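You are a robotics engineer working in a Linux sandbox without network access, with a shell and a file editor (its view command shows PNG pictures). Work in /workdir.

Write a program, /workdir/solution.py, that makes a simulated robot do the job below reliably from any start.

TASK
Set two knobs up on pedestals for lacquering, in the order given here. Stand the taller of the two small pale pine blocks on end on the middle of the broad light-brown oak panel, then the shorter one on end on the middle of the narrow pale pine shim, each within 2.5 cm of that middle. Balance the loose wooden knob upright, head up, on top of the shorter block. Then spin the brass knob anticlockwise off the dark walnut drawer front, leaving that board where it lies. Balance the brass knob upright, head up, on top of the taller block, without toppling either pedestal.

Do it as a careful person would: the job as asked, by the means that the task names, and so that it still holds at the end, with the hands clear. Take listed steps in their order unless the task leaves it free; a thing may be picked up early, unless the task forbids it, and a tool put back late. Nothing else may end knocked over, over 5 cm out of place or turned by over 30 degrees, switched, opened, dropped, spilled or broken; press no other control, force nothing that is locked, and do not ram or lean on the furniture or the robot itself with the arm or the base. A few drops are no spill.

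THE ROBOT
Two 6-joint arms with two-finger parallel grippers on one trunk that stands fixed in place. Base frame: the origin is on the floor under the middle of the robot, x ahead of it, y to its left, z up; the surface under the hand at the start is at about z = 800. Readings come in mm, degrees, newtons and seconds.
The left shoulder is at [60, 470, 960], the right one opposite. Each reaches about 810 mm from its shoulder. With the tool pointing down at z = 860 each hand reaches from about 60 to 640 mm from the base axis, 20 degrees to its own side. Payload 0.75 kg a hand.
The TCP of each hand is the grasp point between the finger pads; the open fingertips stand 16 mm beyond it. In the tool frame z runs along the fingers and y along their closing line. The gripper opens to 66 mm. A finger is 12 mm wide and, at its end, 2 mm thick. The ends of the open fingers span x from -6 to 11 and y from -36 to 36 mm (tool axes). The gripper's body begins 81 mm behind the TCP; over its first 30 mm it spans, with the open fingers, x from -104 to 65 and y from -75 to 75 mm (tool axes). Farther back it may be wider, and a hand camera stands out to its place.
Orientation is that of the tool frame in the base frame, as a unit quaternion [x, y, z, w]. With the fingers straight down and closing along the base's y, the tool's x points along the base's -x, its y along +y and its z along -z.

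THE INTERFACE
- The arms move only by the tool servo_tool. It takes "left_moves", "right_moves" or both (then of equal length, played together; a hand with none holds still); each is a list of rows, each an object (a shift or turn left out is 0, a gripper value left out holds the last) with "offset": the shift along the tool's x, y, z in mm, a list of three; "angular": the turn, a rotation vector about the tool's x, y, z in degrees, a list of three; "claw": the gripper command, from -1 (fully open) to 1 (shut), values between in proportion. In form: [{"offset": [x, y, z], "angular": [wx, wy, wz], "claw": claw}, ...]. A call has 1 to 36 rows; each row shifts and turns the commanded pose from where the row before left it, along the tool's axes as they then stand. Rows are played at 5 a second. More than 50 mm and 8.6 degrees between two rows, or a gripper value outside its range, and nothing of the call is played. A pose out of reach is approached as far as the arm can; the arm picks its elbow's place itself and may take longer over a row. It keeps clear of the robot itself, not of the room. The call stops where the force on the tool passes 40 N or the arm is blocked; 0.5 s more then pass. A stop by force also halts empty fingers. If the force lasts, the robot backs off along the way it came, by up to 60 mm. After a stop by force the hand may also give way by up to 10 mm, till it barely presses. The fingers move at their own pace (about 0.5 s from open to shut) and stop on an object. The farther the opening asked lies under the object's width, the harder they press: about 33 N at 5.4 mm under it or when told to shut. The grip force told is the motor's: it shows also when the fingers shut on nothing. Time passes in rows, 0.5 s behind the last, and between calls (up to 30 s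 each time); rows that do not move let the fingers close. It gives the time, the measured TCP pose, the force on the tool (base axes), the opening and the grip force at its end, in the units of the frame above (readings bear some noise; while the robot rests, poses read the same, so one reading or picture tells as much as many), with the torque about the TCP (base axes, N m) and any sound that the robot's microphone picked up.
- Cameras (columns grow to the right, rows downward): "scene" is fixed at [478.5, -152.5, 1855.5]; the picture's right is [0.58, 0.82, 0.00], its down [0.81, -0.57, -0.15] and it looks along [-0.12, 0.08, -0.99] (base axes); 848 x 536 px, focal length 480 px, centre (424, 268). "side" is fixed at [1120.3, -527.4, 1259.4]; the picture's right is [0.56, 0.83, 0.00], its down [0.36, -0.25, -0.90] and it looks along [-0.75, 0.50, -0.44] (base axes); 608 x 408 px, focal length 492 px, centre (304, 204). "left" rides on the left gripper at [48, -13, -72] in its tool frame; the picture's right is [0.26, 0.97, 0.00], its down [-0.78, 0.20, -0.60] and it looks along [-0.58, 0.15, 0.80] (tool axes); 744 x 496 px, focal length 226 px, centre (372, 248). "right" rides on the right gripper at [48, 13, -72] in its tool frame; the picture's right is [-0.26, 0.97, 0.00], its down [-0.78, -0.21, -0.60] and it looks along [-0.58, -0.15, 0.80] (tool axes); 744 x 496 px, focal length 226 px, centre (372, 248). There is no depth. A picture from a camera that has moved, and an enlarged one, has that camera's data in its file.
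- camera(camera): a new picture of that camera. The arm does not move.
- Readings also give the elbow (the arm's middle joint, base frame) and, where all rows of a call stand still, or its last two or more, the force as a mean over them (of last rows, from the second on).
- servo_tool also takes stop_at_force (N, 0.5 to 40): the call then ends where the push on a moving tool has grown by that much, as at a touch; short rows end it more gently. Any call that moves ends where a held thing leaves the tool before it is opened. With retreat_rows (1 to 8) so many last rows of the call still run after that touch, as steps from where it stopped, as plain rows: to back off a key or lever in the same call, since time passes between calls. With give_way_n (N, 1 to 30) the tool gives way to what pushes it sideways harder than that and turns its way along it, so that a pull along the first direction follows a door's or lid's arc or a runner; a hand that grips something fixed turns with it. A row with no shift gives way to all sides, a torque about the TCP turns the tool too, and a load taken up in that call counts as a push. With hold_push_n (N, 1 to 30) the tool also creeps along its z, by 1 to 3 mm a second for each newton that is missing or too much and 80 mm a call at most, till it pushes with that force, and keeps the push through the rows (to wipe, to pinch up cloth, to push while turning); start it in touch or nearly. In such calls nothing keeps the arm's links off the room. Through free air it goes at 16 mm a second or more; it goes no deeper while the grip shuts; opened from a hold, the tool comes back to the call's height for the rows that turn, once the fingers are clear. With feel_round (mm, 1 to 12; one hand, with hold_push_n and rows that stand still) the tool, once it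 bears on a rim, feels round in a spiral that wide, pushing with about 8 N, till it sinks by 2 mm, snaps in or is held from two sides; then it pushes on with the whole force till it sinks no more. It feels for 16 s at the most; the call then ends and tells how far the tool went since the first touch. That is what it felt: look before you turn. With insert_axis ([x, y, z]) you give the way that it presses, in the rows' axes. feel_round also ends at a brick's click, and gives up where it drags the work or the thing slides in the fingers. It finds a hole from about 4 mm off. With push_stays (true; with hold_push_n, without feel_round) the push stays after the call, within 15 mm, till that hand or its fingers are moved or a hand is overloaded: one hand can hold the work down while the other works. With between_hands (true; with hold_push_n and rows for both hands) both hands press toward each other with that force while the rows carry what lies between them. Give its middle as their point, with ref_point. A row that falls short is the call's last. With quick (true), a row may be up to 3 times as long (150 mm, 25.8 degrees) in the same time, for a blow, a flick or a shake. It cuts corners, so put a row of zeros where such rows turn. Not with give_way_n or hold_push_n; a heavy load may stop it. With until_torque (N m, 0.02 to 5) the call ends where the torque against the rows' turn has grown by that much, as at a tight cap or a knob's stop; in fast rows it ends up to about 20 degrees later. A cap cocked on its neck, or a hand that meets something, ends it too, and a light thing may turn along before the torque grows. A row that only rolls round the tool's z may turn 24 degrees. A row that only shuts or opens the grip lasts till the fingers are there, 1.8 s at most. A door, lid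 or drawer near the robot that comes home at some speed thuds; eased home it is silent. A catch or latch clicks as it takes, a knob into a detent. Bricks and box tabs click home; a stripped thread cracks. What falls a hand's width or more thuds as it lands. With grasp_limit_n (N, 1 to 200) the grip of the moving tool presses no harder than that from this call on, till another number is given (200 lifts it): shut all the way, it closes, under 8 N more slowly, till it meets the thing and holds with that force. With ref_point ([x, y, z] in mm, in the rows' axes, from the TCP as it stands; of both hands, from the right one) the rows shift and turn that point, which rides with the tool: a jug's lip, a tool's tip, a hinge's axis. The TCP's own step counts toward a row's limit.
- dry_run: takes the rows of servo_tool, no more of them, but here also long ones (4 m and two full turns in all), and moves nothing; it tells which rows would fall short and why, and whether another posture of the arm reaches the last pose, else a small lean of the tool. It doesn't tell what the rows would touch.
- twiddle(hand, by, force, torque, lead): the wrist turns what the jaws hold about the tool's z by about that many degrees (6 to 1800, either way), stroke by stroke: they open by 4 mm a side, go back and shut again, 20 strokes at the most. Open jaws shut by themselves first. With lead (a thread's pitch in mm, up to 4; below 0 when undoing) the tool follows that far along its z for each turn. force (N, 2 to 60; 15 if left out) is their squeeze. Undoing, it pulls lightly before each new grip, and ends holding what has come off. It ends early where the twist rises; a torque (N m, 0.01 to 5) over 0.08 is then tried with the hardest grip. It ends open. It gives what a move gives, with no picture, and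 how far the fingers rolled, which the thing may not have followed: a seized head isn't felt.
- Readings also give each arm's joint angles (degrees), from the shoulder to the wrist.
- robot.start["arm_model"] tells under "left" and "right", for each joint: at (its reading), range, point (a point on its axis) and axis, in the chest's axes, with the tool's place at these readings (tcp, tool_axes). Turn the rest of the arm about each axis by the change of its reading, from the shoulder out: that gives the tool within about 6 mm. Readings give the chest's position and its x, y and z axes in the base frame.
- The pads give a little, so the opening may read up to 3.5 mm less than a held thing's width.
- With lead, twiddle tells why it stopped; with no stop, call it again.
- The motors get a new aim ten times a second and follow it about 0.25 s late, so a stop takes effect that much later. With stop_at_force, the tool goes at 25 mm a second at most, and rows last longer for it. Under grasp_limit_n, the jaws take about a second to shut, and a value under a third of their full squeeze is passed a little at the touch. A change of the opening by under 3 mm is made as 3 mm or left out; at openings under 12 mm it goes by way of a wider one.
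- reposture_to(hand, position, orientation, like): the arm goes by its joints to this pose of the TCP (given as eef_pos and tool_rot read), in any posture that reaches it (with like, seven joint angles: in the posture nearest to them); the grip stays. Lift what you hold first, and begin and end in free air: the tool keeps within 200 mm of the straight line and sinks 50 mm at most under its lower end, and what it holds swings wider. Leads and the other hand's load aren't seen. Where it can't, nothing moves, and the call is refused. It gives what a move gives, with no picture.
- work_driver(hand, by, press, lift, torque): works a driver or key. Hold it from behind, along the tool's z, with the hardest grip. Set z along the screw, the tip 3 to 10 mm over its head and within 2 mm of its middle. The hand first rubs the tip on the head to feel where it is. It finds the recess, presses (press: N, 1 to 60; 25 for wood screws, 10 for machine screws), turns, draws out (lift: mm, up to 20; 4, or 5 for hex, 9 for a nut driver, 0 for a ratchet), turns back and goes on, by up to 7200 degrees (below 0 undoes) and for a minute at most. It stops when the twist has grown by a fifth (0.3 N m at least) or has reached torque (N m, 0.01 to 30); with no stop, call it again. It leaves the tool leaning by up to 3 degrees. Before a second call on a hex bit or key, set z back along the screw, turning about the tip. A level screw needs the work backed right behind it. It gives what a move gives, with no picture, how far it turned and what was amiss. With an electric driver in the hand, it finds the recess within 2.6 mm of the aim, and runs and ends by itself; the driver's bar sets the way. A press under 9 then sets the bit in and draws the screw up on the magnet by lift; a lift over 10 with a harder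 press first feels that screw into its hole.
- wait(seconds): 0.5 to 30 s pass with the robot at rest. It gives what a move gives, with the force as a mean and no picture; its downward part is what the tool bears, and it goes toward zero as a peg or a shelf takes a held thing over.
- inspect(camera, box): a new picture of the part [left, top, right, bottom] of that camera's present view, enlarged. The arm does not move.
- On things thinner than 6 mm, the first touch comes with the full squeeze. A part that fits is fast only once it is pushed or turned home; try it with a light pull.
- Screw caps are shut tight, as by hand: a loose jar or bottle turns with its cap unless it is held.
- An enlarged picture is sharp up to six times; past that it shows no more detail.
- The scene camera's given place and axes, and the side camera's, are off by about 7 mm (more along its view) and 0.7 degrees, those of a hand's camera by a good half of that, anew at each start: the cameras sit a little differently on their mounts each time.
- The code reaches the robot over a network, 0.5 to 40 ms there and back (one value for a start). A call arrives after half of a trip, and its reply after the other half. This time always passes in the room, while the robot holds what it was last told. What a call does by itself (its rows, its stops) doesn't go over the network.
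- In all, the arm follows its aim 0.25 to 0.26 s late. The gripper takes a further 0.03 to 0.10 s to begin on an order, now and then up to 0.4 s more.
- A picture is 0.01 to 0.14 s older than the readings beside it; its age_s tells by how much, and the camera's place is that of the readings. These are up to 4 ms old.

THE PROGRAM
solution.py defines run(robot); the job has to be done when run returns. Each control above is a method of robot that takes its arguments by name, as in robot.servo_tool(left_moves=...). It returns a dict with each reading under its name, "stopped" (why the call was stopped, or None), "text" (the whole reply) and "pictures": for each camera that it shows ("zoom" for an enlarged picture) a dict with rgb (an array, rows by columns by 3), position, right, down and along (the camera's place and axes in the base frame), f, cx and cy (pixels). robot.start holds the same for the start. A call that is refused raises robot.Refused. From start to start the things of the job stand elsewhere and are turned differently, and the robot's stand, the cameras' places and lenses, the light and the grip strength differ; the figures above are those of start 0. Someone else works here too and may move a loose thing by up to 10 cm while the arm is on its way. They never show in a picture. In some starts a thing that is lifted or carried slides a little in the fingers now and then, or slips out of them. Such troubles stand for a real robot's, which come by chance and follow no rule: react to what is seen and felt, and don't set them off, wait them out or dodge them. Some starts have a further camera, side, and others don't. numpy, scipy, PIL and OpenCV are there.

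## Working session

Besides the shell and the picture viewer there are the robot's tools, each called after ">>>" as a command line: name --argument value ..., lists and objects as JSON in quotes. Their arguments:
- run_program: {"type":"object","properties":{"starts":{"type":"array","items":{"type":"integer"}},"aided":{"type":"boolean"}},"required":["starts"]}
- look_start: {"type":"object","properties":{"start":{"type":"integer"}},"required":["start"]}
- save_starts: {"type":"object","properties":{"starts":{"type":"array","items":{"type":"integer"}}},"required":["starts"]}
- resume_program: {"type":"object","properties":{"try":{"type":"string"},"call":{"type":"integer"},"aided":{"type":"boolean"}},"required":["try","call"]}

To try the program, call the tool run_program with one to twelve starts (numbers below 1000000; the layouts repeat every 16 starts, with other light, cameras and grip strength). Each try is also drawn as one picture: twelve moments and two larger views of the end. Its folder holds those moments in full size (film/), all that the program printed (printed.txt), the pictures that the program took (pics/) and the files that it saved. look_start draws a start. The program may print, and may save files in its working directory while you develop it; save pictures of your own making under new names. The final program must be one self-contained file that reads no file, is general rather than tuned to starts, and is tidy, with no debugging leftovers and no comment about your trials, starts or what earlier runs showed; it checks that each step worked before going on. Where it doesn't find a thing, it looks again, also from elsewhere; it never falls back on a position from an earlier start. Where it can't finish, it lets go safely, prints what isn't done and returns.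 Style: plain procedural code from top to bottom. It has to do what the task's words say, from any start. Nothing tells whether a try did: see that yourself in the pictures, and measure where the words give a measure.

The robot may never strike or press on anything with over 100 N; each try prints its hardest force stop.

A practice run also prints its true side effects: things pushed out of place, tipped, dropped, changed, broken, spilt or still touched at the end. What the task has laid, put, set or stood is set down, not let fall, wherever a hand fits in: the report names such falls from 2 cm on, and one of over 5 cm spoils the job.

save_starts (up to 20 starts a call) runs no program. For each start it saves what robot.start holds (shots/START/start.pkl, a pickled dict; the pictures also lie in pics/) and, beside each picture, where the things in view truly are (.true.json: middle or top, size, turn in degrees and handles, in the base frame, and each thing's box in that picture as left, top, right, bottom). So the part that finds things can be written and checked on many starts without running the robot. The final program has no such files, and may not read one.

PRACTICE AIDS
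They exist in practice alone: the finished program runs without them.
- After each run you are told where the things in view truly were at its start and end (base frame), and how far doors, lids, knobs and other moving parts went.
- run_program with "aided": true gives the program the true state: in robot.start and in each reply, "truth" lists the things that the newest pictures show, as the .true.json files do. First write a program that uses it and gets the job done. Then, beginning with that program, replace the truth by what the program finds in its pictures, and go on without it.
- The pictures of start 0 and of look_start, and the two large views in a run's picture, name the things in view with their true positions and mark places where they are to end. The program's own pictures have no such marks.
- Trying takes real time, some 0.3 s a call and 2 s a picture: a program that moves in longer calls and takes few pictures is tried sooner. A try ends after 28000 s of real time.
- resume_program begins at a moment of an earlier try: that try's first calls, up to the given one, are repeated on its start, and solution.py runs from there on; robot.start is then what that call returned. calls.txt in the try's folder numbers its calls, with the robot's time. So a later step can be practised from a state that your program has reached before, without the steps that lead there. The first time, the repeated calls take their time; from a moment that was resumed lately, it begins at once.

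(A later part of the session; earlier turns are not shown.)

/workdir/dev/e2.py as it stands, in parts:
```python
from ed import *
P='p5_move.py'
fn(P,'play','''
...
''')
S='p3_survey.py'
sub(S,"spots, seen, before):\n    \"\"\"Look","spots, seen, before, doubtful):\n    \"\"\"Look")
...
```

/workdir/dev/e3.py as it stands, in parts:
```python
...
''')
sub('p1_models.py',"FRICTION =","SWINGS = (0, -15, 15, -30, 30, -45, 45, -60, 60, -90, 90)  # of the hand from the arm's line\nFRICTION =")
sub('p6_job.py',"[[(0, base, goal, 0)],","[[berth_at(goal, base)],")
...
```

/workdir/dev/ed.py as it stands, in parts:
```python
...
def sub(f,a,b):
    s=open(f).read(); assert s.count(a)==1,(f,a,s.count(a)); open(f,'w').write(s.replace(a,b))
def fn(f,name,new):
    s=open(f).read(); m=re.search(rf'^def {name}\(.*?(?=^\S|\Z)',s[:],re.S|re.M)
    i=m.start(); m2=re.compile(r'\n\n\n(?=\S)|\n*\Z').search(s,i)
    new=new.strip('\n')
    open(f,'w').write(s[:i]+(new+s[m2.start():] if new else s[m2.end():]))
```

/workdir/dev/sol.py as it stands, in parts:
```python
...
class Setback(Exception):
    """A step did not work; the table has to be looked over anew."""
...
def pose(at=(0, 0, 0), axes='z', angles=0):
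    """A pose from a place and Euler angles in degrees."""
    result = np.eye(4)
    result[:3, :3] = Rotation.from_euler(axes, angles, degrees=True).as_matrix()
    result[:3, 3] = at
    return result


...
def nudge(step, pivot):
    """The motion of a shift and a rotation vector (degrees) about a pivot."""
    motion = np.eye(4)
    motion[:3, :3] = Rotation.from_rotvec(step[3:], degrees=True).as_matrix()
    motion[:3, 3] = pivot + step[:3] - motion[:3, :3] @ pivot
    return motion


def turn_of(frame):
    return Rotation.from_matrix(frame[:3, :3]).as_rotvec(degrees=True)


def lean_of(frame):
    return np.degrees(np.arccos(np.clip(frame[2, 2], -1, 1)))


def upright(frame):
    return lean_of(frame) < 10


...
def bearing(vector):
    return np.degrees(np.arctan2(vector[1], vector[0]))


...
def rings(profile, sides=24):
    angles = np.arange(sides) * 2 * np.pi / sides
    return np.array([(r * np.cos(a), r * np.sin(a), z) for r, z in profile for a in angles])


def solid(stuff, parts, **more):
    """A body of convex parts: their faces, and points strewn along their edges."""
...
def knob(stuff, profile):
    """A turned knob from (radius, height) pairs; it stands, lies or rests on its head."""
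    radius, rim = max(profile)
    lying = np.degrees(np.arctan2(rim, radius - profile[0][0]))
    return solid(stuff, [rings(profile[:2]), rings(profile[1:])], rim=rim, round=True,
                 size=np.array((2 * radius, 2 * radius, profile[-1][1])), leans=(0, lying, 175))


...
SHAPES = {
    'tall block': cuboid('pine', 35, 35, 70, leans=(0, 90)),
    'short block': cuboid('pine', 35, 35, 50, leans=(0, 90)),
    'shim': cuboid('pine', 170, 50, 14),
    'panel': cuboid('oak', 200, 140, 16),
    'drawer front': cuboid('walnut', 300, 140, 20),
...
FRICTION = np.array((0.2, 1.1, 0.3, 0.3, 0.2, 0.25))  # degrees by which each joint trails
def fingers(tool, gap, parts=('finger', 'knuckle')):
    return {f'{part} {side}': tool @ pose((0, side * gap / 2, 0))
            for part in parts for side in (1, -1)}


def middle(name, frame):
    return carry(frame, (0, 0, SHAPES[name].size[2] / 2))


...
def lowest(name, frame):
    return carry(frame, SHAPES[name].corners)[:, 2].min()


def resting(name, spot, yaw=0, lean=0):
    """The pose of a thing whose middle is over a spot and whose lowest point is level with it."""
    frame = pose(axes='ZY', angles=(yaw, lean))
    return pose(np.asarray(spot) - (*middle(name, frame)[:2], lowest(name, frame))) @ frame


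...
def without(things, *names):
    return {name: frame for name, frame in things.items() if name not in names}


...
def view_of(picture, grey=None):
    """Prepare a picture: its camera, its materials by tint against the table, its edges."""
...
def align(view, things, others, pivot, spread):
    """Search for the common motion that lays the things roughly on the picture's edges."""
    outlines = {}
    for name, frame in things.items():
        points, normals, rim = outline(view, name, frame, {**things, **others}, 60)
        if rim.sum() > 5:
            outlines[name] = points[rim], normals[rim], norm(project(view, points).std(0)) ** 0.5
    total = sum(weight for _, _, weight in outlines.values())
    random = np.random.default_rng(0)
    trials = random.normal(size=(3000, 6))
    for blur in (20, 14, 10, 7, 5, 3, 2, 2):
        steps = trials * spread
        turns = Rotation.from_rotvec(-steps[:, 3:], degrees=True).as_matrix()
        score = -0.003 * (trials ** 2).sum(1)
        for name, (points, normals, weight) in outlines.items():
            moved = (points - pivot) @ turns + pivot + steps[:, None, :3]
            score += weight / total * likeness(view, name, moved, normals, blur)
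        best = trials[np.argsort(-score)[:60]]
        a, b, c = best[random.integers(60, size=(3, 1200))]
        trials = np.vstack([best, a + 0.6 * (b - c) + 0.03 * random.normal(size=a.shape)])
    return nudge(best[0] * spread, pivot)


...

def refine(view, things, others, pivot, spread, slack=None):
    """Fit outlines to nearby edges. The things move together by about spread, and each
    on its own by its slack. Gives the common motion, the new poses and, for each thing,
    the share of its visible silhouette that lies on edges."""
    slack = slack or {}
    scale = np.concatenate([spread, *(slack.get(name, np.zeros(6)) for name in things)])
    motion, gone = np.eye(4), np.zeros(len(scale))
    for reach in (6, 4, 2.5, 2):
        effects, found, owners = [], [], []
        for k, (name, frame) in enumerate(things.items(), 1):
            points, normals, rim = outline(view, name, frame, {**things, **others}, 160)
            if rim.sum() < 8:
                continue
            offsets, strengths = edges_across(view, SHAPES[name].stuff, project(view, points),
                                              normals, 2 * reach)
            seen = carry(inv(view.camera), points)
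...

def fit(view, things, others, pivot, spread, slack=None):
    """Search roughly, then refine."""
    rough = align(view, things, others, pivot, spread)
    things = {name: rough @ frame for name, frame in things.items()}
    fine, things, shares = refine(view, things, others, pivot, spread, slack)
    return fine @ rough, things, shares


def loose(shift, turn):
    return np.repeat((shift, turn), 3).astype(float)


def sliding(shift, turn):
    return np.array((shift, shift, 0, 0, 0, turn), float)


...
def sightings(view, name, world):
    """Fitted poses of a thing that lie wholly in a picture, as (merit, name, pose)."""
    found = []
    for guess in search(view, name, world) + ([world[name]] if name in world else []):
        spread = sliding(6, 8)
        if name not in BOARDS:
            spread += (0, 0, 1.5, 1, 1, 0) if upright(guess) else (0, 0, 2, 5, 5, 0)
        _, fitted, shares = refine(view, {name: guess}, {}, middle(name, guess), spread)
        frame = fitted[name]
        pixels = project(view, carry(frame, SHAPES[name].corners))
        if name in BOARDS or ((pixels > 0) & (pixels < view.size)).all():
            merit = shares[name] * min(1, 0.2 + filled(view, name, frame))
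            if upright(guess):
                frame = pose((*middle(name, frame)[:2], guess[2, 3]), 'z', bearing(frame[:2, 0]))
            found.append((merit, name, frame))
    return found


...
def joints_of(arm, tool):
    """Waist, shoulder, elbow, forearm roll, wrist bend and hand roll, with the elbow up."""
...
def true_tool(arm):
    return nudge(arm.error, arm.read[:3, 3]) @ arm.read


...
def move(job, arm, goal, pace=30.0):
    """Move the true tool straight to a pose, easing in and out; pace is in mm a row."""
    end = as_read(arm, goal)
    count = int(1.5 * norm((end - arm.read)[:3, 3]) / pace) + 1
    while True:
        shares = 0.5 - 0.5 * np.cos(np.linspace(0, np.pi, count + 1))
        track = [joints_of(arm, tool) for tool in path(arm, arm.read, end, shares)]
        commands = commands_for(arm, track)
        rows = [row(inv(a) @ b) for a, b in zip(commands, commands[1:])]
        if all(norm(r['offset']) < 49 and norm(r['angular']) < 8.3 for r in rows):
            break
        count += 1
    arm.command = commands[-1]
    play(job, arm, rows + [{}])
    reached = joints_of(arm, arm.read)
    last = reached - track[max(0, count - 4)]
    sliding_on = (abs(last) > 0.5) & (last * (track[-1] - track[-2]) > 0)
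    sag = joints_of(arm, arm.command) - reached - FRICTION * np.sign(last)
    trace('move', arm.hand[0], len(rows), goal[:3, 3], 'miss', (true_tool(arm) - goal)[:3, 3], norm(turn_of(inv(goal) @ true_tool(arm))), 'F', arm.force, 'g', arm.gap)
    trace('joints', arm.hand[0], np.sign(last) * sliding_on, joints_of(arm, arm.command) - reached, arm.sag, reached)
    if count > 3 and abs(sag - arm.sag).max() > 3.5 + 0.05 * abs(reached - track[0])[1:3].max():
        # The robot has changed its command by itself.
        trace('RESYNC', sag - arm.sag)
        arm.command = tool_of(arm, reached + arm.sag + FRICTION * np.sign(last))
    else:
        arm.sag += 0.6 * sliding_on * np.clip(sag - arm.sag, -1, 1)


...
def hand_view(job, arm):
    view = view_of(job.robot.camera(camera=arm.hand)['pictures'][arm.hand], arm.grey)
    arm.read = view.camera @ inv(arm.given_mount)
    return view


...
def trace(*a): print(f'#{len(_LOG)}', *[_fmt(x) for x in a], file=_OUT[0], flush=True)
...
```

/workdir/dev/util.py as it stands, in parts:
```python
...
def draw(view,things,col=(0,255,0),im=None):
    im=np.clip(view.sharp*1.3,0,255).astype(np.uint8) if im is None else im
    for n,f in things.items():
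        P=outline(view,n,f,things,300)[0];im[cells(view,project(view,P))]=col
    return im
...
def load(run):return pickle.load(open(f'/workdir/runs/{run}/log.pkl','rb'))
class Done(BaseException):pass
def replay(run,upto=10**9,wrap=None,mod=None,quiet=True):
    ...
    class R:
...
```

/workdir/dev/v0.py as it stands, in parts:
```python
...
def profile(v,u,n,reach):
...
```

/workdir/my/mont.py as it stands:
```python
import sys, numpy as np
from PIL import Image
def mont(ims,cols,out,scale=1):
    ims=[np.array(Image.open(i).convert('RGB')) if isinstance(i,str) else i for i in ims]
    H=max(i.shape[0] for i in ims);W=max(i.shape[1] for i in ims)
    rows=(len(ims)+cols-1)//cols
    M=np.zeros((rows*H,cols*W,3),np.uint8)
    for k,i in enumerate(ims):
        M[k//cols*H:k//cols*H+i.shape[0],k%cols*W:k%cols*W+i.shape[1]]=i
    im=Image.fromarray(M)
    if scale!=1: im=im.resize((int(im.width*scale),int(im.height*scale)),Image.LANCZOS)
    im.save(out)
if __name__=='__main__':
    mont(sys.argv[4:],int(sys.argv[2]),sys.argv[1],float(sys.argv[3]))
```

```bash
cd /workdir/dev; cat > e4.py <<'E'
from ed import *
sub('p1_models.py',"leans=(0, lying, 175))","leans=(0, lying, 125, 175))")
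sub('p1_models.py',"""    return solid(stuff, [rings(profile[:2]), rings(profile[1:])], rim=rim, round=True,
                 size=np.array((2 * radius, 2 * radius, profile[-1][1])), leans=(0, lying, 125, 175))""",
"""    return solid(stuff, [rings(profile[:2]), rings(profile[1:])], leans=(0, lying, 125, 175),
                 size=np.array((2 * radius, 2 * radius, profile[-1][1])), rim=rim, round=True)""")
V='p2_vision.py'
sub(V,"    return nudge(best[0] * spread, pivot)","    return best[0]")
sub(V,'''    """Search for the common motion that lays the things roughly on the picture's edges."""''',
'''    """Search for the common step, in units of its spread, that lays the things roughly
    on the picture's edges."""''')
sub(V,"def refine(view, things, others, pivot, spread, slack=None):","def refine(view, things, others, pivot, spread, slack=None, rough=(0,) * 6):")
sub(V,"""    motion, gone = np.eye(4), np.zeros(len(scale))
""","""    motion, gone = nudge(rough * spread, pivot), np.r_[rough, np.zeros(6 * len(things))]
    things = {name: motion @ frame for name, frame in things.items()}
""")
fn(V,'fit','''
def fit(view, things, others, pivot, spread, slack=None):
    """Search roughly, then refine."""
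    rough = align(view, things, others, pivot, spread)
    return refine(view, things, others, pivot, spread, slack, rough)
''')
S='p3_survey.py'
sub(S,"""            if upright(guess):
                frame = pose((*middle(name, frame)[:2], guess[2, 3]), 'z', bearing(frame[:2, 0]))
            found.append((merit, name, frame))
""","""            spot = (*middle(name, frame)[:2], lowest(name, guess))
            axis, lean = (0, 0) if upright(guess) else (2, lean_of(frame))
            found.append((merit, name, resting(name, spot, bearing(frame[:2, axis]), lean)))
""")
P='p5_move.py'
sub(P,"""    sag = joints_of(arm, arm.command) - reached - FRICTION * np.sign(last)
""","""    lag = joints_of(arm, arm.command) - reached
    sag = np.where(sliding_on, lag - FRICTION * np.sign(last),
                   np.clip(arm.sag, lag - FRICTION, lag + FRICTION))
""")
sub(P,"arm.sag += 0.6 * sliding_on * np.clip","arm.sag += 0.6 * np.clip")
fn(P,'look','''
def find_hold(arm, view):
    """Find how the held thing sits now, for it may have slid in the fingers."""
    name, view = arm.held, SimpleNamespace(**vars(view))
    view.camera, view.stuff, view.distances = arm.mount, {SHAPES[name].stuff: view.warm > 0.07}, {}
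    needed = 0.65
    for slide in ((3, 1, 3, 3, 7, 3), (7, 1, 7, 6, 20, 6)):
        _, fitted, shares = fit(view, {name: arm.hold}, fingers(np.eye(4), arm.gap), np.zeros(3),
                                np.array(slide, float))
        trace('hold', shares, fitted[name][:3, 3], 'moved', (fitted[name] - arm.hold)[:3, 3], turn_of(fitted[name] @ inv(arm.hold)))
        if shares[name] > needed:
            needed, arm.hold = shares[name] + 0.08, fitted[name]
        if needed > 0.92:
            break


def look(job, arm, spread, target=None):
    """Find where the hand truly is among the things, and how it holds its load.
    A target that is not seen where it should be is a setback."""
    view = hand_view(job, arm)
    tool = true_tool(arm)
    view.camera = tool @ arm.mount
    riders = fingers(tool, arm.gap)
    if arm.held:
        find_hold(arm, view)
        riders[arm.held] = tool @ arm.hold
    things = without(job.world, arm.held)
    slack = {name: sliding(1.5, 0.7) * (name != target) if upright(frame) else loose(3, 5)
             for name, frame in things.items()}
    motion, things, shares = fit(view, things, riders, tool[:3, 3], spread, slack)
    if target and shares[target] < 0.7:  # it may have shifted a little among the others
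        _, shifted, again = fit(view, {target: things[target]}, without(things, target) | riders,
                                things[target][:3, 3], sliding(5, 4) + loose(1, 0.5))
        trace('again', again, (shifted[target] - things[target])[:3, 3])
        if again[target] > 0.75:
            things, shares = things | shifted, shares | again
    found = shares.get(target, 0) > 0.55
    if found or max(shares.values(), default=0) > 0.8:
        tool, view.camera = inv(motion) @ tool, inv(motion) @ view.camera
        arm.error = np.r_[(tool - arm.read)[:3, 3], turn_of(tool @ inv(arm.read))]
    else:
        arm.error = arm.error / 2  # the belief about the hand may be what is wrong
    trace('look', target, arm.error[:3], arm.error[3:], {n[:5]: round(float(s), 2) for n, s in shares.items() if s})
    if found:
        job.world[target] = inv(motion) @ things[target]
    elif target:
        job.doubted = target
        raise Setback(f'the {target} is not where it was')
    return view
''')
E
python e4.py; ./build.sh; grep -n "def refine" -A12 sol.py; python t17.py 009_start10 009_start5 | cut -c1-300
```

```text
354:def refine(view, things, others, pivot, spread, slack=None, rough=(0,) * 6):
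355-    """Fit outlines to nearby edges. The things move together by about spread, and each
356-    on its own by its slack. Gives the common motion, the new poses and, for each thing,
357-    the share of its visible silhouette that lies on edges."""
358-    slack = slack or {}
359-    scale = np.concatenate([spread, *(slack.get(name, np.zeros(6)) for name in things)])
360-    motion, gone = nudge(rough * spread, pivot), np.r_[rough, np.zeros(6 * len(things))]
361-    things = {name: motion @ frame for name, frame in things.items()}
362-    for reach in (6, 4, 2.5, 2):
363-        effects, found, owners = [], [], []
364-        for k, (name, frame) in enumerate(things.items(), 1):
365-            points, normals, rim = outline(view, name, frame, {**things, **others}, 160)
366-            if rim.sum() < 8:
009_start10 #7 z4 2s 0000 | #34 z5 3s 1000 | #66 z7 7s 1100 | #96 z3 3s 1110 | #149 z3 3s 1110
009_start5 #7 z4 2s 0000 | #36 z5 3s 1000 | #71 z7 7s 1100 | #99 z3 3s 1110 | #137 z2 3s 1111
```

>>> run_program --starts '[20,21,22,23,24,25,26,27,28,29,30,31]'

```text
start 20: the program ran to its end; ended at 226 s after 164 calls; force stops 0; side effects: none; picture: runs/012_start20/film.png
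truly, at the start (base frame, mm): pine block middle [441.0, -305.0, 835.0], turned 159.0 degrees; oak panel middle [607.0, -111.0, 808.0], turned 135.0 degrees; pine block middle [335.0, 235.0, 825.0], turned -165.0 degrees; pine shim middle [577.0, 240.0, 807.0], turned -26.0 degrees; large oak knob middle [409.0, 307.0, 820.0], turned 172.0 degrees; walnut drawer front middle [370.0, -20.0, 810.0], turned -90.0 degrees; brass knob middle [370.0, -20.0, 836.0], turned -90.0 degrees
truly, at the end (base frame, mm): pine block middle [608.0, -110.0, 851.0], turned 124.0 degrees; oak panel middle [607.0, -111.0, 808.0], turned 135.0 degrees; pine block middle [577.0, 238.0, 839.0], turned -114.0 degrees; pine shim middle [577.0, 240.0, 807.0], turned -26.0 degrees; large oak knob middle [576.0, 238.0, 884.0], turned 133.0 degrees; walnut drawer front middle [371.0, -20.0, 810.0], turned -90.0 degrees; brass knob middle [609.0, -110.0, 902.0], turned -95.0 degrees; sanding sleeve middle [424.0, -628.0, 820.0], turned 35.0 degrees; sanding sleeve middle [447.0, -500.0, 820.0], turned 10.0 degrees
Both knobs stand on their pedestals.
real 431 cpu 43

start 21: the program ran to its end; ended at 179 s after 131 calls; force stops 0; side effects: none; picture: runs/012_start21/film.png
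truly, at the start (base frame, mm): pine block middle [286.0, -327.0, 835.0], turned -44.0 degrees; oak panel middle [478.0, -363.0, 808.0], turned 103.0 degrees; pine block middle [327.0, 127.0, 825.0], turned 164.0 degrees; pine shim middle [671.0, 127.0, 807.0], turned 13.0 degrees; large oak knob middle [433.0, 197.0, 820.0], turned -63.0 degrees; walnut drawer front middle [370.0, -70.0, 810.0], turned -90.0 degrees; brass knob middle [370.0, -70.0, 836.0], turned -90.0 degrees
truly, at the end (base frame, mm): pine block middle [477.0, -363.0, 851.0], turned -76.0 degrees; oak panel middle [478.0, -363.0, 808.0], turned 103.0 degrees; pine block middle [670.0, 126.0, 839.0], turned -120.0 degrees; pine shim middle [671.0, 127.0, 807.0], turned 13.0 degrees; large oak knob middle [670.0, 125.0, 884.0], turned -93.0 degrees; walnut drawer front middle [369.0, -71.0, 810.0], turned -90.0 degrees; brass knob middle [477.0, -363.0, 902.0], turned -68.0 degrees; sanding sleeve middle [447.0, -550.0, 820.0], turned 10.0 degrees; sanding sleeve middle [424.0, -678.0, 820.0], turned 35.0 degrees
Both knobs stand on their pedestals.
real 345 cpu 34

start 22: the program ran to its end; ended at 228 s after 163 calls; force stops 0; side effects: none; picture: runs/012_start22/film.png
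truly, at the start (base frame, mm): pine block middle [418.0, -284.0, 835.0], turned -84.0 degrees; oak panel middle [614.0, -223.0, 808.0], turned 148.0 degrees; pine block middle [380.0, 154.0, 825.0], turned -1.0 degrees; pine shim middle [607.0, 85.0, 807.0], turned 62.0 degrees; large oak knob middle [414.0, 216.0, 820.0], turned -85.0 degrees; walnut drawer front middle [370.0, -70.0, 810.0], turned -90.0 degrees; brass knob middle [370.0, -70.0, 836.0], turned -90.0 degrees
truly, at the end (base frame, mm): pine block middle [614.0, -222.0, 851.0], turned -66.0 degrees; oak panel middle [614.0, -223.0, 808.0], turned 148.0 degrees; pine block middle [608.0, 84.0, 839.0], turned 53.0 degrees; pine shim middle [607.0, 85.0, 807.0], turned 62.0 degrees; large oak knob middle [607.0, 84.0, 884.0], turned 0.0 degrees; walnut drawer front middle [370.0, -70.0, 810.0], turned -90.0 degrees; brass knob middle [613.0, -221.0, 902.0], turned -89.0 degrees; sanding sleeve middle [447.0, -550.0, 820.0], turned 10.0 degrees; sanding sleeve middle [424.0, -678.0, 820.0], turned 35.0 degrees
Both knobs stand on their pedestals.
real 431 cpu 43

start 23: the program ran to its end; ended at 224 s after 163 calls; force stops 0; side effects: none; picture: runs/012_start23/film.png
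truly, at the start (base frame, mm): pine block middle [392.0, -406.0, 835.0], turned -107.0 degrees; oak panel middle [643.0, -235.0, 808.0], turned -166.0 degrees; pine block middle [387.0, 118.0, 825.0], turned -35.0 degrees; pine shim middle [663.0, 180.0, 807.0], turned 119.0 degrees; large oak knob middle [455.0, 235.0, 820.0], turned 100.0 degrees; walnut drawer front middle [370.0, -70.0, 810.0], turned -90.0 degrees; brass knob middle [370.0, -70.0, 836.0], turned -90.0 degrees
truly, at the end (base frame, mm): pine block middle [644.0, -235.0, 851.0], turned -158.0 degrees; oak panel middle [643.0, -235.0, 808.0], turned -166.0 degrees; pine block middle [663.0, 180.0, 839.0], turned 50.0 degrees; pine shim middle [663.0, 180.0, 807.0], turned 119.0 degrees; large oak knob middle [662.0, 179.0, 884.0], turned 59.0 degrees; walnut drawer front middle [371.0, -69.0, 810.0], turned -90.0 degrees; brass knob middle [644.0, -234.0, 902.0], turned -33.0 degrees; sanding sleeve middle [447.0, -550.0, 820.0], turned 10.0 degrees; sanding sleeve middle [424.0, -678.0, 820.0], turned 35.0 degrees
Both knobs stand on their pedestals.
real 420 cpu 42

start 24: the program ran to its end; ended at 198 s after 143 calls; force stops 0; side effects: none; picture: runs/012_start24/film.png
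truly, at the start (base frame, mm): pine block middle [376.0, -280.0, 835.0], turned -112.0 degrees; oak panel middle [555.0, -360.0, 808.0], turned 63.0 degrees; pine block middle [353.0, 177.0, 825.0], turned -37.0 degrees; pine shim middle [590.0, 193.0, 807.0], turned -53.0 degrees; large oak knob middle [418.0, 129.0, 820.0], turned 101.0 degrees; walnut drawer front middle [370.0, -70.0, 810.0], turned -90.0 degrees; brass knob middle [370.0, -70.0, 836.0], turned -90.0 degrees
truly, at the end (base frame, mm): pine block middle [555.0, -359.0, 851.0], turned -168.0 degrees; oak panel middle [555.0, -360.0, 808.0], turned 63.0 degrees; pine block middle [590.0, 191.0, 839.0], turned -119.0 degrees; pine shim middle [590.0, 193.0, 807.0], turned -53.0 degrees; large oak knob middle [589.0, 191.0, 884.0], turned 148.0 degrees; walnut drawer front middle [370.0, -69.0, 810.0], turned -90.0 degrees; brass knob middle [554.0, -358.0, 902.0], turned -85.0 degrees; sanding sleeve middle [447.0, -550.0, 820.0], turned 10.0 degrees; sanding sleeve middle [424.0, -678.0, 820.0], turned 35.0 degrees
Setback: the short block is not where it was.
Both knobs stand on their pedestals.
real 370 cpu 38

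start 25: the program ran to its end; ended at 224 s after 159 calls; force stops 0; side effects: none; picture: runs/012_start25/film.png
truly, at the start (base frame, mm): pine block middle [412.0, -295.0, 835.0], turned -120.0 degrees; oak panel middle [684.0, -243.0, 808.0], turned 69.0 degrees; pine block middle [275.0, 219.0, 825.0], turned 27.0 degrees; pine shim middle [542.0, 82.0, 807.0], turned -99.0 degrees; large oak knob middle [403.0, 190.0, 820.0], turned -138.0 degrees; walnut drawer front middle [370.0, -70.0, 810.0], turned -90.0 degrees; brass knob middle [370.0, -70.0, 836.0], turned -90.0 degrees
truly, at the end (base frame, mm): pine block middle [686.0, -241.0, 851.0], turned -69.0 degrees; oak panel middle [684.0, -243.0, 808.0], turned 69.0 degrees; pine block middle [541.0, 80.0, 839.0], turned -39.0 degrees; pine shim middle [542.0, 82.0, 807.0], turned -99.0 degrees; large oak knob middle [539.0, 79.0, 884.0], turned -102.0 degrees; walnut drawer front middle [371.0, -70.0, 810.0], turned -90.0 degrees; brass knob middle [687.0, -238.0, 902.0], turned 0.0 degrees; sanding sleeve middle [447.0, -550.0, 820.0], turned 10.0 degrees; sanding sleeve middle [424.0, -678.0, 820.0], turned 35.0 degrees
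Both knobs stand on their pedestals.
real 422 cpu 41

start 26: the program ran to its end; ended at 235 s after 168 calls; force stops 0; side effects: none; picture: runs/012_start26/film.png
truly, at the start (base frame, mm): pine block middle [383.0, -270.0, 835.0], turned 157.0 degrees; oak panel middle [642.0, -163.0, 808.0], turned 116.0 degrees; pine block middle [388.0, 311.0, 825.0], turned -116.0 degrees; pine shim middle [642.0, 144.0, 807.0], turned -124.0 degrees; large oak knob middle [459.0, 296.0, 820.0], turned 103.0 degrees; walnut drawer front middle [370.0, 30.0, 810.0], turned -90.0 degrees; brass knob middle [370.0, 30.0, 836.0], turned -90.0 degrees; sanding sleeve middle [447.0, -450.0, 820.0], turned 10.0 degrees
truly, at the end (base frame, mm): pine block middle [642.0, -162.0, 851.0], turned -135.0 degrees; oak panel middle [642.0, -163.0, 808.0], turned 116.0 degrees; pine block middle [642.0, 144.0, 839.0], turned 153.0 degrees; pine shim middle [642.0, 144.0, 807.0], turned -124.0 degrees; large oak knob middle [642.0, 144.0, 884.0], turned 148.0 degrees; walnut drawer front middle [370.0, 28.0, 810.0], turned -90.0 degrees; brass knob middle [642.0, -162.0, 902.0], turned -146.0 degrees; sanding sleeve middle [424.0, -578.0, 820.0], turned 35.0 degrees; sanding sleeve middle [447.0, -450.0, 820.0], turned 10.0 degrees
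Both knobs stand on their pedestals.
real 450 cpu 42

start 27: the program ran to its end; ended at 237 s after 166 calls; force stops 0; side effects: none; picture: runs/012_start27/film.png
truly, at the start (base frame, mm): pine block middle [385.0, -161.0, 835.0], turned 40.0 degrees; oak panel middle [566.0, -217.0, 808.0], turned -96.0 degrees; pine block middle [397.0, 234.0, 825.0], turned 68.0 degrees; pine shim middle [695.0, 202.0, 807.0], turned -161.0 degrees; large oak knob middle [469.0, 327.0, 820.0], turned -110.0 degrees; walnut drawer front middle [370.0, 30.0, 810.0], turned -90.0 degrees; brass knob middle [370.0, 30.0, 836.0], turned -90.0 degrees; sanding sleeve middle [447.0, -450.0, 820.0], turned 10.0 degrees
truly, at the end (base frame, mm): pine block middle [567.0, -216.0, 851.0], turned 26.0 degrees; oak panel middle [566.0, -217.0, 808.0], turned -96.0 degrees; pine block middle [704.0, 203.0, 839.0], turned -9.0 degrees; pine shim middle [695.0, 202.0, 807.0], turned -161.0 degrees; large oak knob middle [703.0, 204.0, 884.0], turned -29.0 degrees; walnut drawer front middle [370.0, 31.0, 810.0], turned -90.0 degrees; brass knob middle [566.0, -215.0, 902.0], turned -130.0 degrees; sanding sleeve middle [424.0, -578.0, 820.0], turned 35.0 degrees; sanding sleeve middle [447.0, -450.0, 820.0], turned 10.0 degrees
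Both knobs stand on their pedestals.
real 438 cpu 41

start 28: the program ran to its end; ended at 229 s after 163 calls; force stops 0; side effects: none; picture: runs/012_start28/film.png
truly, at the start (base frame, mm): pine block middle [279.0, -273.0, 835.0], turned 93.0 degrees; oak panel middle [683.0, -251.0, 808.0], turned -57.0 degrees; pine block middle [387.0, 302.0, 825.0], turned -33.0 degrees; pine shim middle [554.0, 45.0, 807.0], turned -96.0 degrees; large oak knob middle [457.0, 213.0, 820.0], turned -137.0 degrees; walnut drawer front middle [370.0, -20.0, 810.0], turned -90.0 degrees; brass knob middle [370.0, -20.0, 836.0], turned -90.0 degrees
truly, at the end (base frame, mm): pine block middle [683.0, -249.0, 851.0], turned 19.0 degrees; oak panel middle [683.0, -251.0, 808.0], turned -57.0 degrees; pine block middle [554.0, 45.0, 839.0], turned -115.0 degrees; pine shim middle [554.0, 45.0, 807.0], turned -96.0 degrees; large oak knob middle [553.0, 45.0, 884.0], turned -177.0 degrees; walnut drawer front middle [369.0, -21.0, 810.0], turned -90.0 degrees; brass knob middle [683.0, -248.0, 902.0], turned -3.0 degrees; sanding sleeve middle [424.0, -628.0, 820.0], turned 35.0 degrees; sanding sleeve middle [447.0, -500.0, 820.0], turned 10.0 degrees
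Both knobs stand on their pedestals.
real 424 cpu 41

start 29: the program ran to its end; ended at 214 s after 159 calls; force stops 0; side effects: none; picture: runs/012_start29/film.png
truly, at the start (base frame, mm): pine block middle [349.0, -308.0, 835.0], turned 76.0 degrees; oak panel middle [579.0, -286.0, 808.0], turned -150.0 degrees; pine block middle [285.0, 243.0, 825.0], turned -147.0 degrees; pine shim middle [582.0, 179.0, 807.0], turned -125.0 degrees; large oak knob middle [426.0, 184.0, 820.0], turned 130.0 degrees; walnut drawer front middle [370.0, -70.0, 810.0], turned -90.0 degrees; brass knob middle [370.0, -70.0, 836.0], turned -90.0 degrees
truly, at the end (base frame, mm): pine block middle [578.0, -285.0, 851.0], turned 110.0 degrees; oak panel middle [579.0, -286.0, 808.0], turned -150.0 degrees; pine block middle [582.0, 179.0, 839.0], turned 151.0 degrees; pine shim middle [582.0, 179.0, 807.0], turned -125.0 degrees; large oak knob middle [580.0, 178.0, 884.0], turned 175.0 degrees; walnut drawer front middle [370.0, -71.0, 810.0], turned -90.0 degrees; brass knob middle [579.0, -286.0, 902.0], turned -48.0 degrees; sanding sleeve middle [447.0, -550.0, 820.0], turned 10.0 degrees; sanding sleeve middle [424.0, -678.0, 820.0], turned 35.0 degrees
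Both knobs stand on their pedestals.
real 415 cpu 40

start 30: the program ran to its end; ended at 223 s after 162 calls; force stops 0; side effects: none; picture: runs/012_start30/film.png
truly, at the start (base frame, mm): pine block middle [255.0, -157.0, 835.0], turned 17.0 degrees; oak panel middle [617.0, -271.0, 808.0], turned -172.0 degrees; pine block middle [271.0, 215.0, 825.0], turned 91.0 degrees; pine shim middle [563.0, 241.0, 807.0], turned -97.0 degrees; large oak knob middle [414.0, 238.0, 820.0], turned -24.0 degrees; walnut drawer front middle [370.0, -20.0, 810.0], turned -90.0 degrees; brass knob middle [370.0, -20.0, 836.0], turned -90.0 degrees
truly, at the end (base frame, mm): pine block middle [617.0, -269.0, 851.0], turned 20.0 degrees; oak panel middle [617.0, -271.0, 808.0], turned -172.0 degrees; pine block middle [564.0, 241.0, 839.0], turned 156.0 degrees; pine shim middle [563.0, 241.0, 807.0], turned -97.0 degrees; large oak knob middle [563.0, 240.0, 884.0], turned -16.0 degrees; walnut drawer front middle [368.0, -21.0, 810.0], turned -90.0 degrees; brass knob middle [616.0, -268.0, 902.0], turned -34.0 degrees; sanding sleeve middle [424.0, -628.0, 820.0], turned 35.0 degrees; sanding sleeve middle [447.0, -500.0, 820.0], turned 10.0 degrees
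Both knobs stand on their pedestals.
real 421 cpu 41

start 31: the program ran to its end; ended at 357 s after 242 calls; force stops 0; side effects: none; picture: runs/012_start31/film.png
truly, at the start (base frame, mm): pine block middle [267.0, -296.0, 835.0], turned 158.0 degrees; oak panel middle [649.0, -128.0, 808.0], turned 142.0 degrees; pine block middle [481.0, 287.0, 825.0], turned -126.0 degrees; pine shim middle [646.0, 102.0, 807.0], turned -88.0 degrees; large oak knob middle [404.0, 316.0, 820.0], turned -7.0 degrees; walnut drawer front middle [370.0, 30.0, 810.0], turned -90.0 degrees; brass knob middle [370.0, 30.0, 836.0], turned -90.0 degrees; sanding sleeve middle [447.0, -450.0, 820.0], turned 10.0 degrees
truly, at the end (base frame, mm): pine block middle [652.0, -127.0, 851.0], turned -164.0 degrees; oak panel middle [649.0, -128.0, 808.0], turned 142.0 degrees; pine block middle [643.0, 100.0, 839.0], turned -17.0 degrees; pine shim middle [646.0, 102.0, 807.0], turned -88.0 degrees; large oak knob middle [641.0, 101.0, 884.0], turned -50.0 degrees; walnut drawer front middle [370.0, 30.0, 810.0], turned -90.0 degrees; brass knob middle [652.0, -128.0, 902.0], turned -123.0 degrees; sanding sleeve middle [424.0, -578.0, 820.0], turned 35.0 degrees; sanding sleeve middle [447.0, -450.0, 820.0], turned 10.0 degrees
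Setback: the tall block has turned in the fingers.
Setback: the wooden knob has turned in the fingers.
Both knobs stand on their pedestals.
real 653 cpu 64
```

```bash
cd /workdir; grep -E " (plan|place|RESYNC|SETBACK|TEXT|REFUSED|again|AT foot) " runs/012_start31/trace.txt | grep -v "AT foot \(24\|10\) " | cut -c1-140; grep " hold " runs/012_start31/trace.txt | awk '{n=NF; y=$(n-1); if (y>3||y<-3) print}' | cut -c1-140; echo; awk '/place 0.*shim/{p=1} p&&/look|AT/{print} p&&/board/{exit}' runs/012_start27/trace.txt | cut -c1-160; grep -h -E "RESYNC|again|TEXT" runs/012_*/trace.txt | cut -c1-140
```

```text
#11 plan tall block 0 3.4 right 45 66 -0 [73.7 14.6 132.3 -57.8 56.3 139.2]
#21 place 0 2.94 panel [641.2 -123.6 880.2] [34.7 57.9 51.9 -27.6 29.7 38.0]
#26 SETBACK the tall block has turned in the fingers
#32 place 1 0.37 drawer front [362.5 -70.4 892.1] [43.6 31.6 92.2 42.8 36.5 -68.9]
#40 AT foot -1 [1.1 0.2] 0.61 0.13
#49 plan tall block 0 2.23 right 45 66 0 [42.1 31.3 99.7 68.4 29.7 -96.8]
#61 place 0 1.27 panel [639.6 -123.0 878.9] [34.8 57.8 52.2 -27.8 29.6 38.4]
#70 AT foot -1 [2.4 1.1] 1.29 0.44
#80 plan short block 0 3.41 left 45 66 0 [-7.2 53.4 68.4 -38.6 85.1 131.3]
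#90 place 0 2.75 shim [636.6 107.5 856.6] [-36.0 60.8 51.0 29.6 27.6 -40.3]
#99 AT foot -1 [-2.3 -1.2] 0.09 0.39
#109 plan wooden knob 0 3.83 left 50 66 -0 [-47.8 39.7 101.9 52.0 68.6 -140.2]
#119 place 0 1.64 short block [631.8 104.3 895.8] [-36.8 55.7 55.5 36.8 24.8 -47.1]
#121 SETBACK the wooden knob has turned in the fingers
#127 place 1 1.11 drawer front [397.7 104.5 852.9] [-38.9 36.0 92.1 -39.9 34.3 67.5]
#135 AT foot -1 [-0.3 -0.4] 0.25 0.27
#145 plan wooden knob 0 3.76 left 50 66 0 [-29.4 46.1 83.5 -60.7 60.4 118.7]
#155 place 0 2.46 short block [633.8 104.6 895.8] [-36.7 56.1 54.7 36.0 25.4 -46.1]
#164 AT foot -1 [-1.8 0.4] -0.37 0.18
#198 place 1 2.76 drawer front [327.6 34.3 847.9] [-58.6 49.3 62.6 0.5 67.8 29.7]
#206 AT foot -1 [1.5 0.9] 0.65 0.39
#215 plan brass knob 0 4.36 right 50 66 0 [48.9 49.6 77.8 68.4 43.2 -105.4]
#225 place 0 1.36 tall block [642.8 -124.1 913.3] [26.5 54.1 54.6 32.8 27.0 -42.9]
#234 AT foot -1 [0.3 -0.9] -0.02 0.46
#26 hold {tall block:0.65} [42.4 0.3 58.6] moved [-5.6 0.1 7.2] [-0.1 -8.2 0.0]
#26 hold {tall block:0.71} [42.5 -4.1 58.1] moved [-5.5 -4.2 6.7] [4.1 -7.5 -0.2]
#121 hold {wooden knob:0.93} [17.0 1.4 28.1] moved [-5.1 0.3 4.9] [-0.1 -18.3 4.0]

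#52 look shim [-7.4 -1.8 1.0] [-1.7 1.4 1.0] {shim:1}
#54 look shim [-7.6 -1.4 1.7] [-1.6 1.5 0.8] {shim:0.96}
#54 AT foot 24 [-3.4 0.3] 20.35 0.78
#56 look shim [-7.4 -1.9 1.1] [-1.2 1.0 1.0] {shim:0.96}
#56 AT foot 10 [-1.2 -1.6] 7.95 0.55
#58 look shim [-7.4 -1.9 1.3] [-0.8 1.1 1.1] {shim:0.96}
#58 AT foot -1 [-0.3 -2.6] -0.75 0.5
#41 again {short block:0} [-0.0 -0.0 -0.0]
#121 again {drawer front:1} [-0.2 -0.1 -0.4]
```

View /workdir/runs/012_start31/film.png

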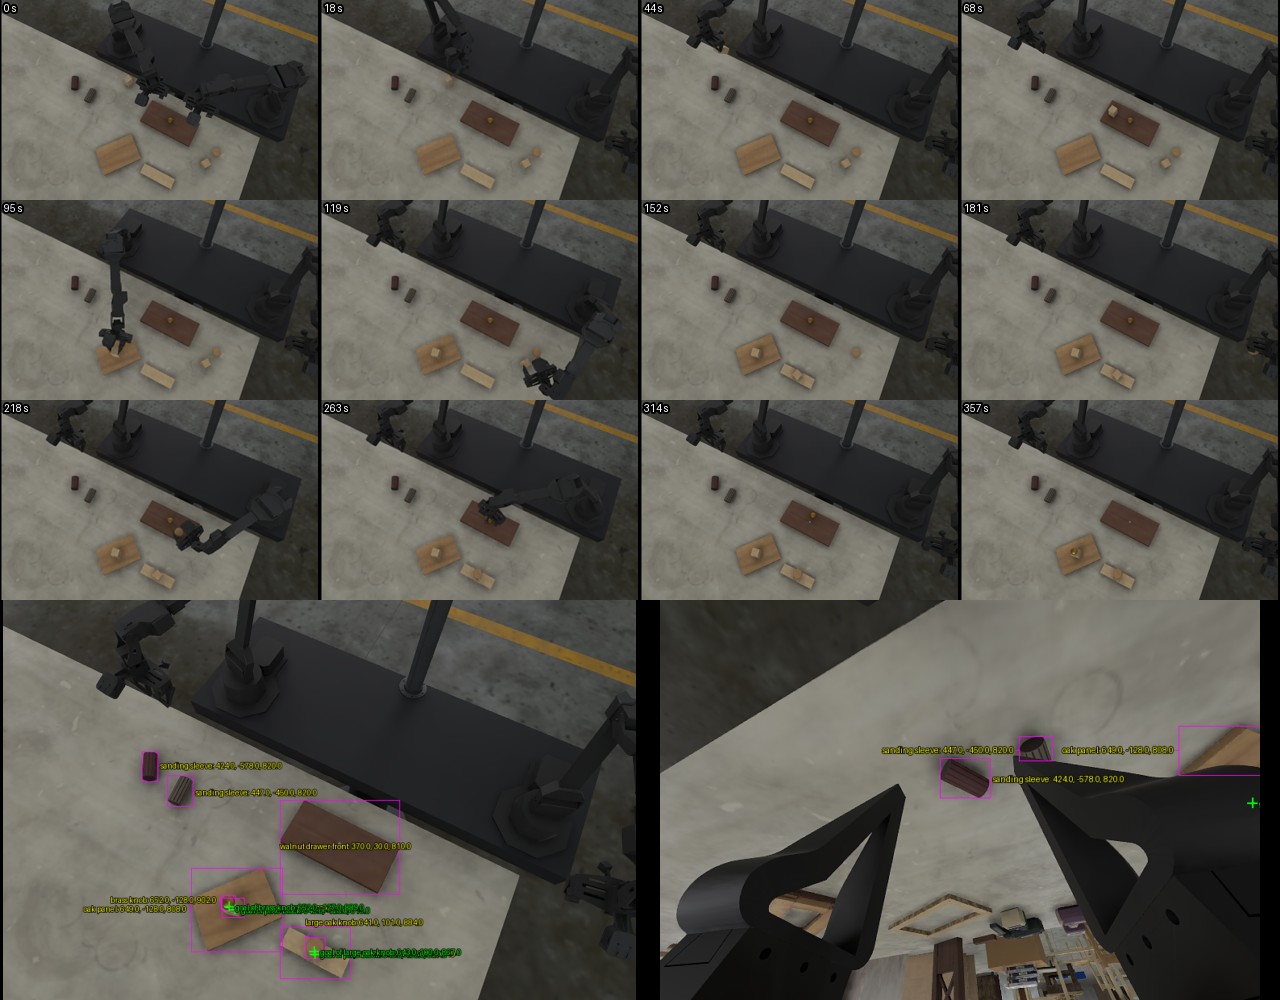

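```bash
cd /workdir; awk -F'[# ]' '$2>=19 && $2<=40' runs/012_start31/trace.txt | grep -E "hold|AT|closed" | cut -c1-150; cd dev; python -c "
from util import *
st,log=load('012_start31')
ims=[log[i-1][2]['pictures']['right']['rgb'][:380,150:650] for i in (19,26,36)]
cv2.imwrite('/workdir/my/dbg.png',np.hstack(ims)[...,::-1])
"
```

```text
#19 AT grasp [-1.3 0.5 -0.1]
#20 closed 34
#24 hold {tall block:0.78} [48.0 0.2 51.4] moved [2.9 0.6 5.6] [-0.3 -1.8 -0.1]
#24 hold {tall block:0.75} [48.0 0.3 51.4] moved [-0.0 0.2 0.1] [-0.4 -0.3 -0.5]
#26 hold {tall block:0.65} [42.4 0.3 58.6] moved [-5.6 0.1 7.2] [-0.1 -8.2 0.0]
#26 hold {tall block:0.71} [42.5 -4.1 58.1] moved [-5.5 -4.2 6.7] [4.1 -7.5 -0.2]
#26 AT foot 24 [8.9 -0.3] 16.15 7.58
#34 hold {tall block:0.95} [39.8 0.1 54.1] moved [-2.6 4.1 -4.0] [-3.8 -0.3 0.2]
#36 hold {tall block:0.99} [39.9 0.1 54.0] moved [0.0 0.0 -0.1] [-0.0 0.0 -0.0]
#36 AT foot 24 [1.5 0.7] 25.45 0.79
#38 hold {tall block:0.99} [39.9 0.1 54.0] moved [0.0 0.0 -0.0] [-0.0 -0.0 -0.1]
#38 AT foot 10 [1.3 0.3] 11.82 0.44
#40 hold {tall block:1} [39.9 0.1 54.1] moved [-0.0 0.0 0.1] [-0.0 -0.1 0.0]
#40 AT foot -1 [1.1 0.2] 0.61 0.13
```

View /workdir/my/dbg.png

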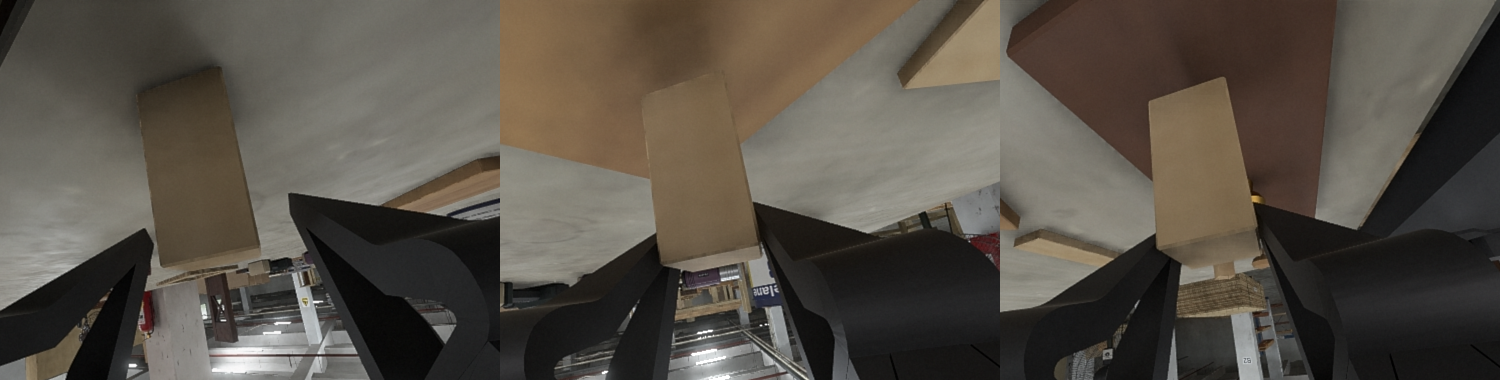

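```bash
cd /workdir/dev; cat > t24.py <<'E'
from util import *
import copy
out=[]
def wrap(m,R):
    fh=m.find_hold
    def find_hold(arm,view):
        h0=arm.hold.copy();fh(arm,view)
        out.append(dict(run=run,i=R.i,name=arm.held,hand=arm.hand,mount=arm.mount,grey=arm.grey,gap=arm.gap,h0=h0,h1=arm.hold.copy(),pic=log[R.i-1][2]['pictures'][arm.hand]))
    m.find_hold=find_hold
for run in sys.argv[2:]:
    st,log=load(run);replay(run)
    print(run,len(out),flush=True)
pickle.dump(out,open(sys.argv[1],'wb'))
E
export OMP_NUM_THREADS=1 OPENBLAS_NUM_THREADS=1; python t24.py ha.pkl 012_start{31,20,21,22,23,24} & python t24.py hb.pkl 012_start{25,26,27,28,29,30}; wait
```

```text
Both knobs stand on their pedestals.
012_start25 0
Setback: the tall block has turned in the fingers.
Setback: the wooden knob has turned in the fingers.
Both knobs stand on their pedestals.
012_start31 0
Both knobs stand on their pedestals.
012_start26 0
Both knobs stand on their pedestals.
012_start20 0
Both knobs stand on their pedestals.
012_start27 0
Both knobs stand on their pedestals.
012_start21 0
Both knobs stand on their pedestals.
012_start28 0
Both knobs stand on their pedestals.
012_start22 0
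Both knobs stand on their pedestals.
012_start29 0
Both knobs stand on their pedestals.
012_start23 0
Both knobs stand on their pedestals.
012_start30 0
Setback: the short block is not where it was.
Both knobs stand on their pedestals.
012_start24 0
```

```bash
cd /workdir/dev; sed -i 's/;replay(run)/;replay(run,wrap=wrap)/' t24.py; export OMP_NUM_THREADS=1 OPENBLAS_NUM_THREADS=1; (python t24.py ha.pkl 012_start{31,20,21,22,23,24} & python t24.py hb.pkl 012_start{25,26,27,28,29,30}; wait) | tail -2
cat > t25.py <<'E'
from util import *
D=pickle.load(open('ha.pkl','rb'));ims=[]
for d in D[:3]:
    v=view_of(d['pic'],d['grey']);v.camera=d['mount']
    im=np.clip(v.sharp*1.3,0,255).astype(np.uint8);im[v.edges[:,1],v.edges[:,0]]=(255,255,255)
    im=draw(v,{d['name']:d['h0']},(255,0,0),im);im=draw(v,{d['name']:d['h1']},(0,0,255),im)
    ims.append(cv2.resize(im[50:300,260:440],None,fx=3,fy=3,interpolation=0))
cv2.imwrite('/workdir/my/dbg.png',np.hstack(ims)[...,::-1])
E
python t25.py
```

```text
Both knobs stand on their pedestals.
012_start24 141
```

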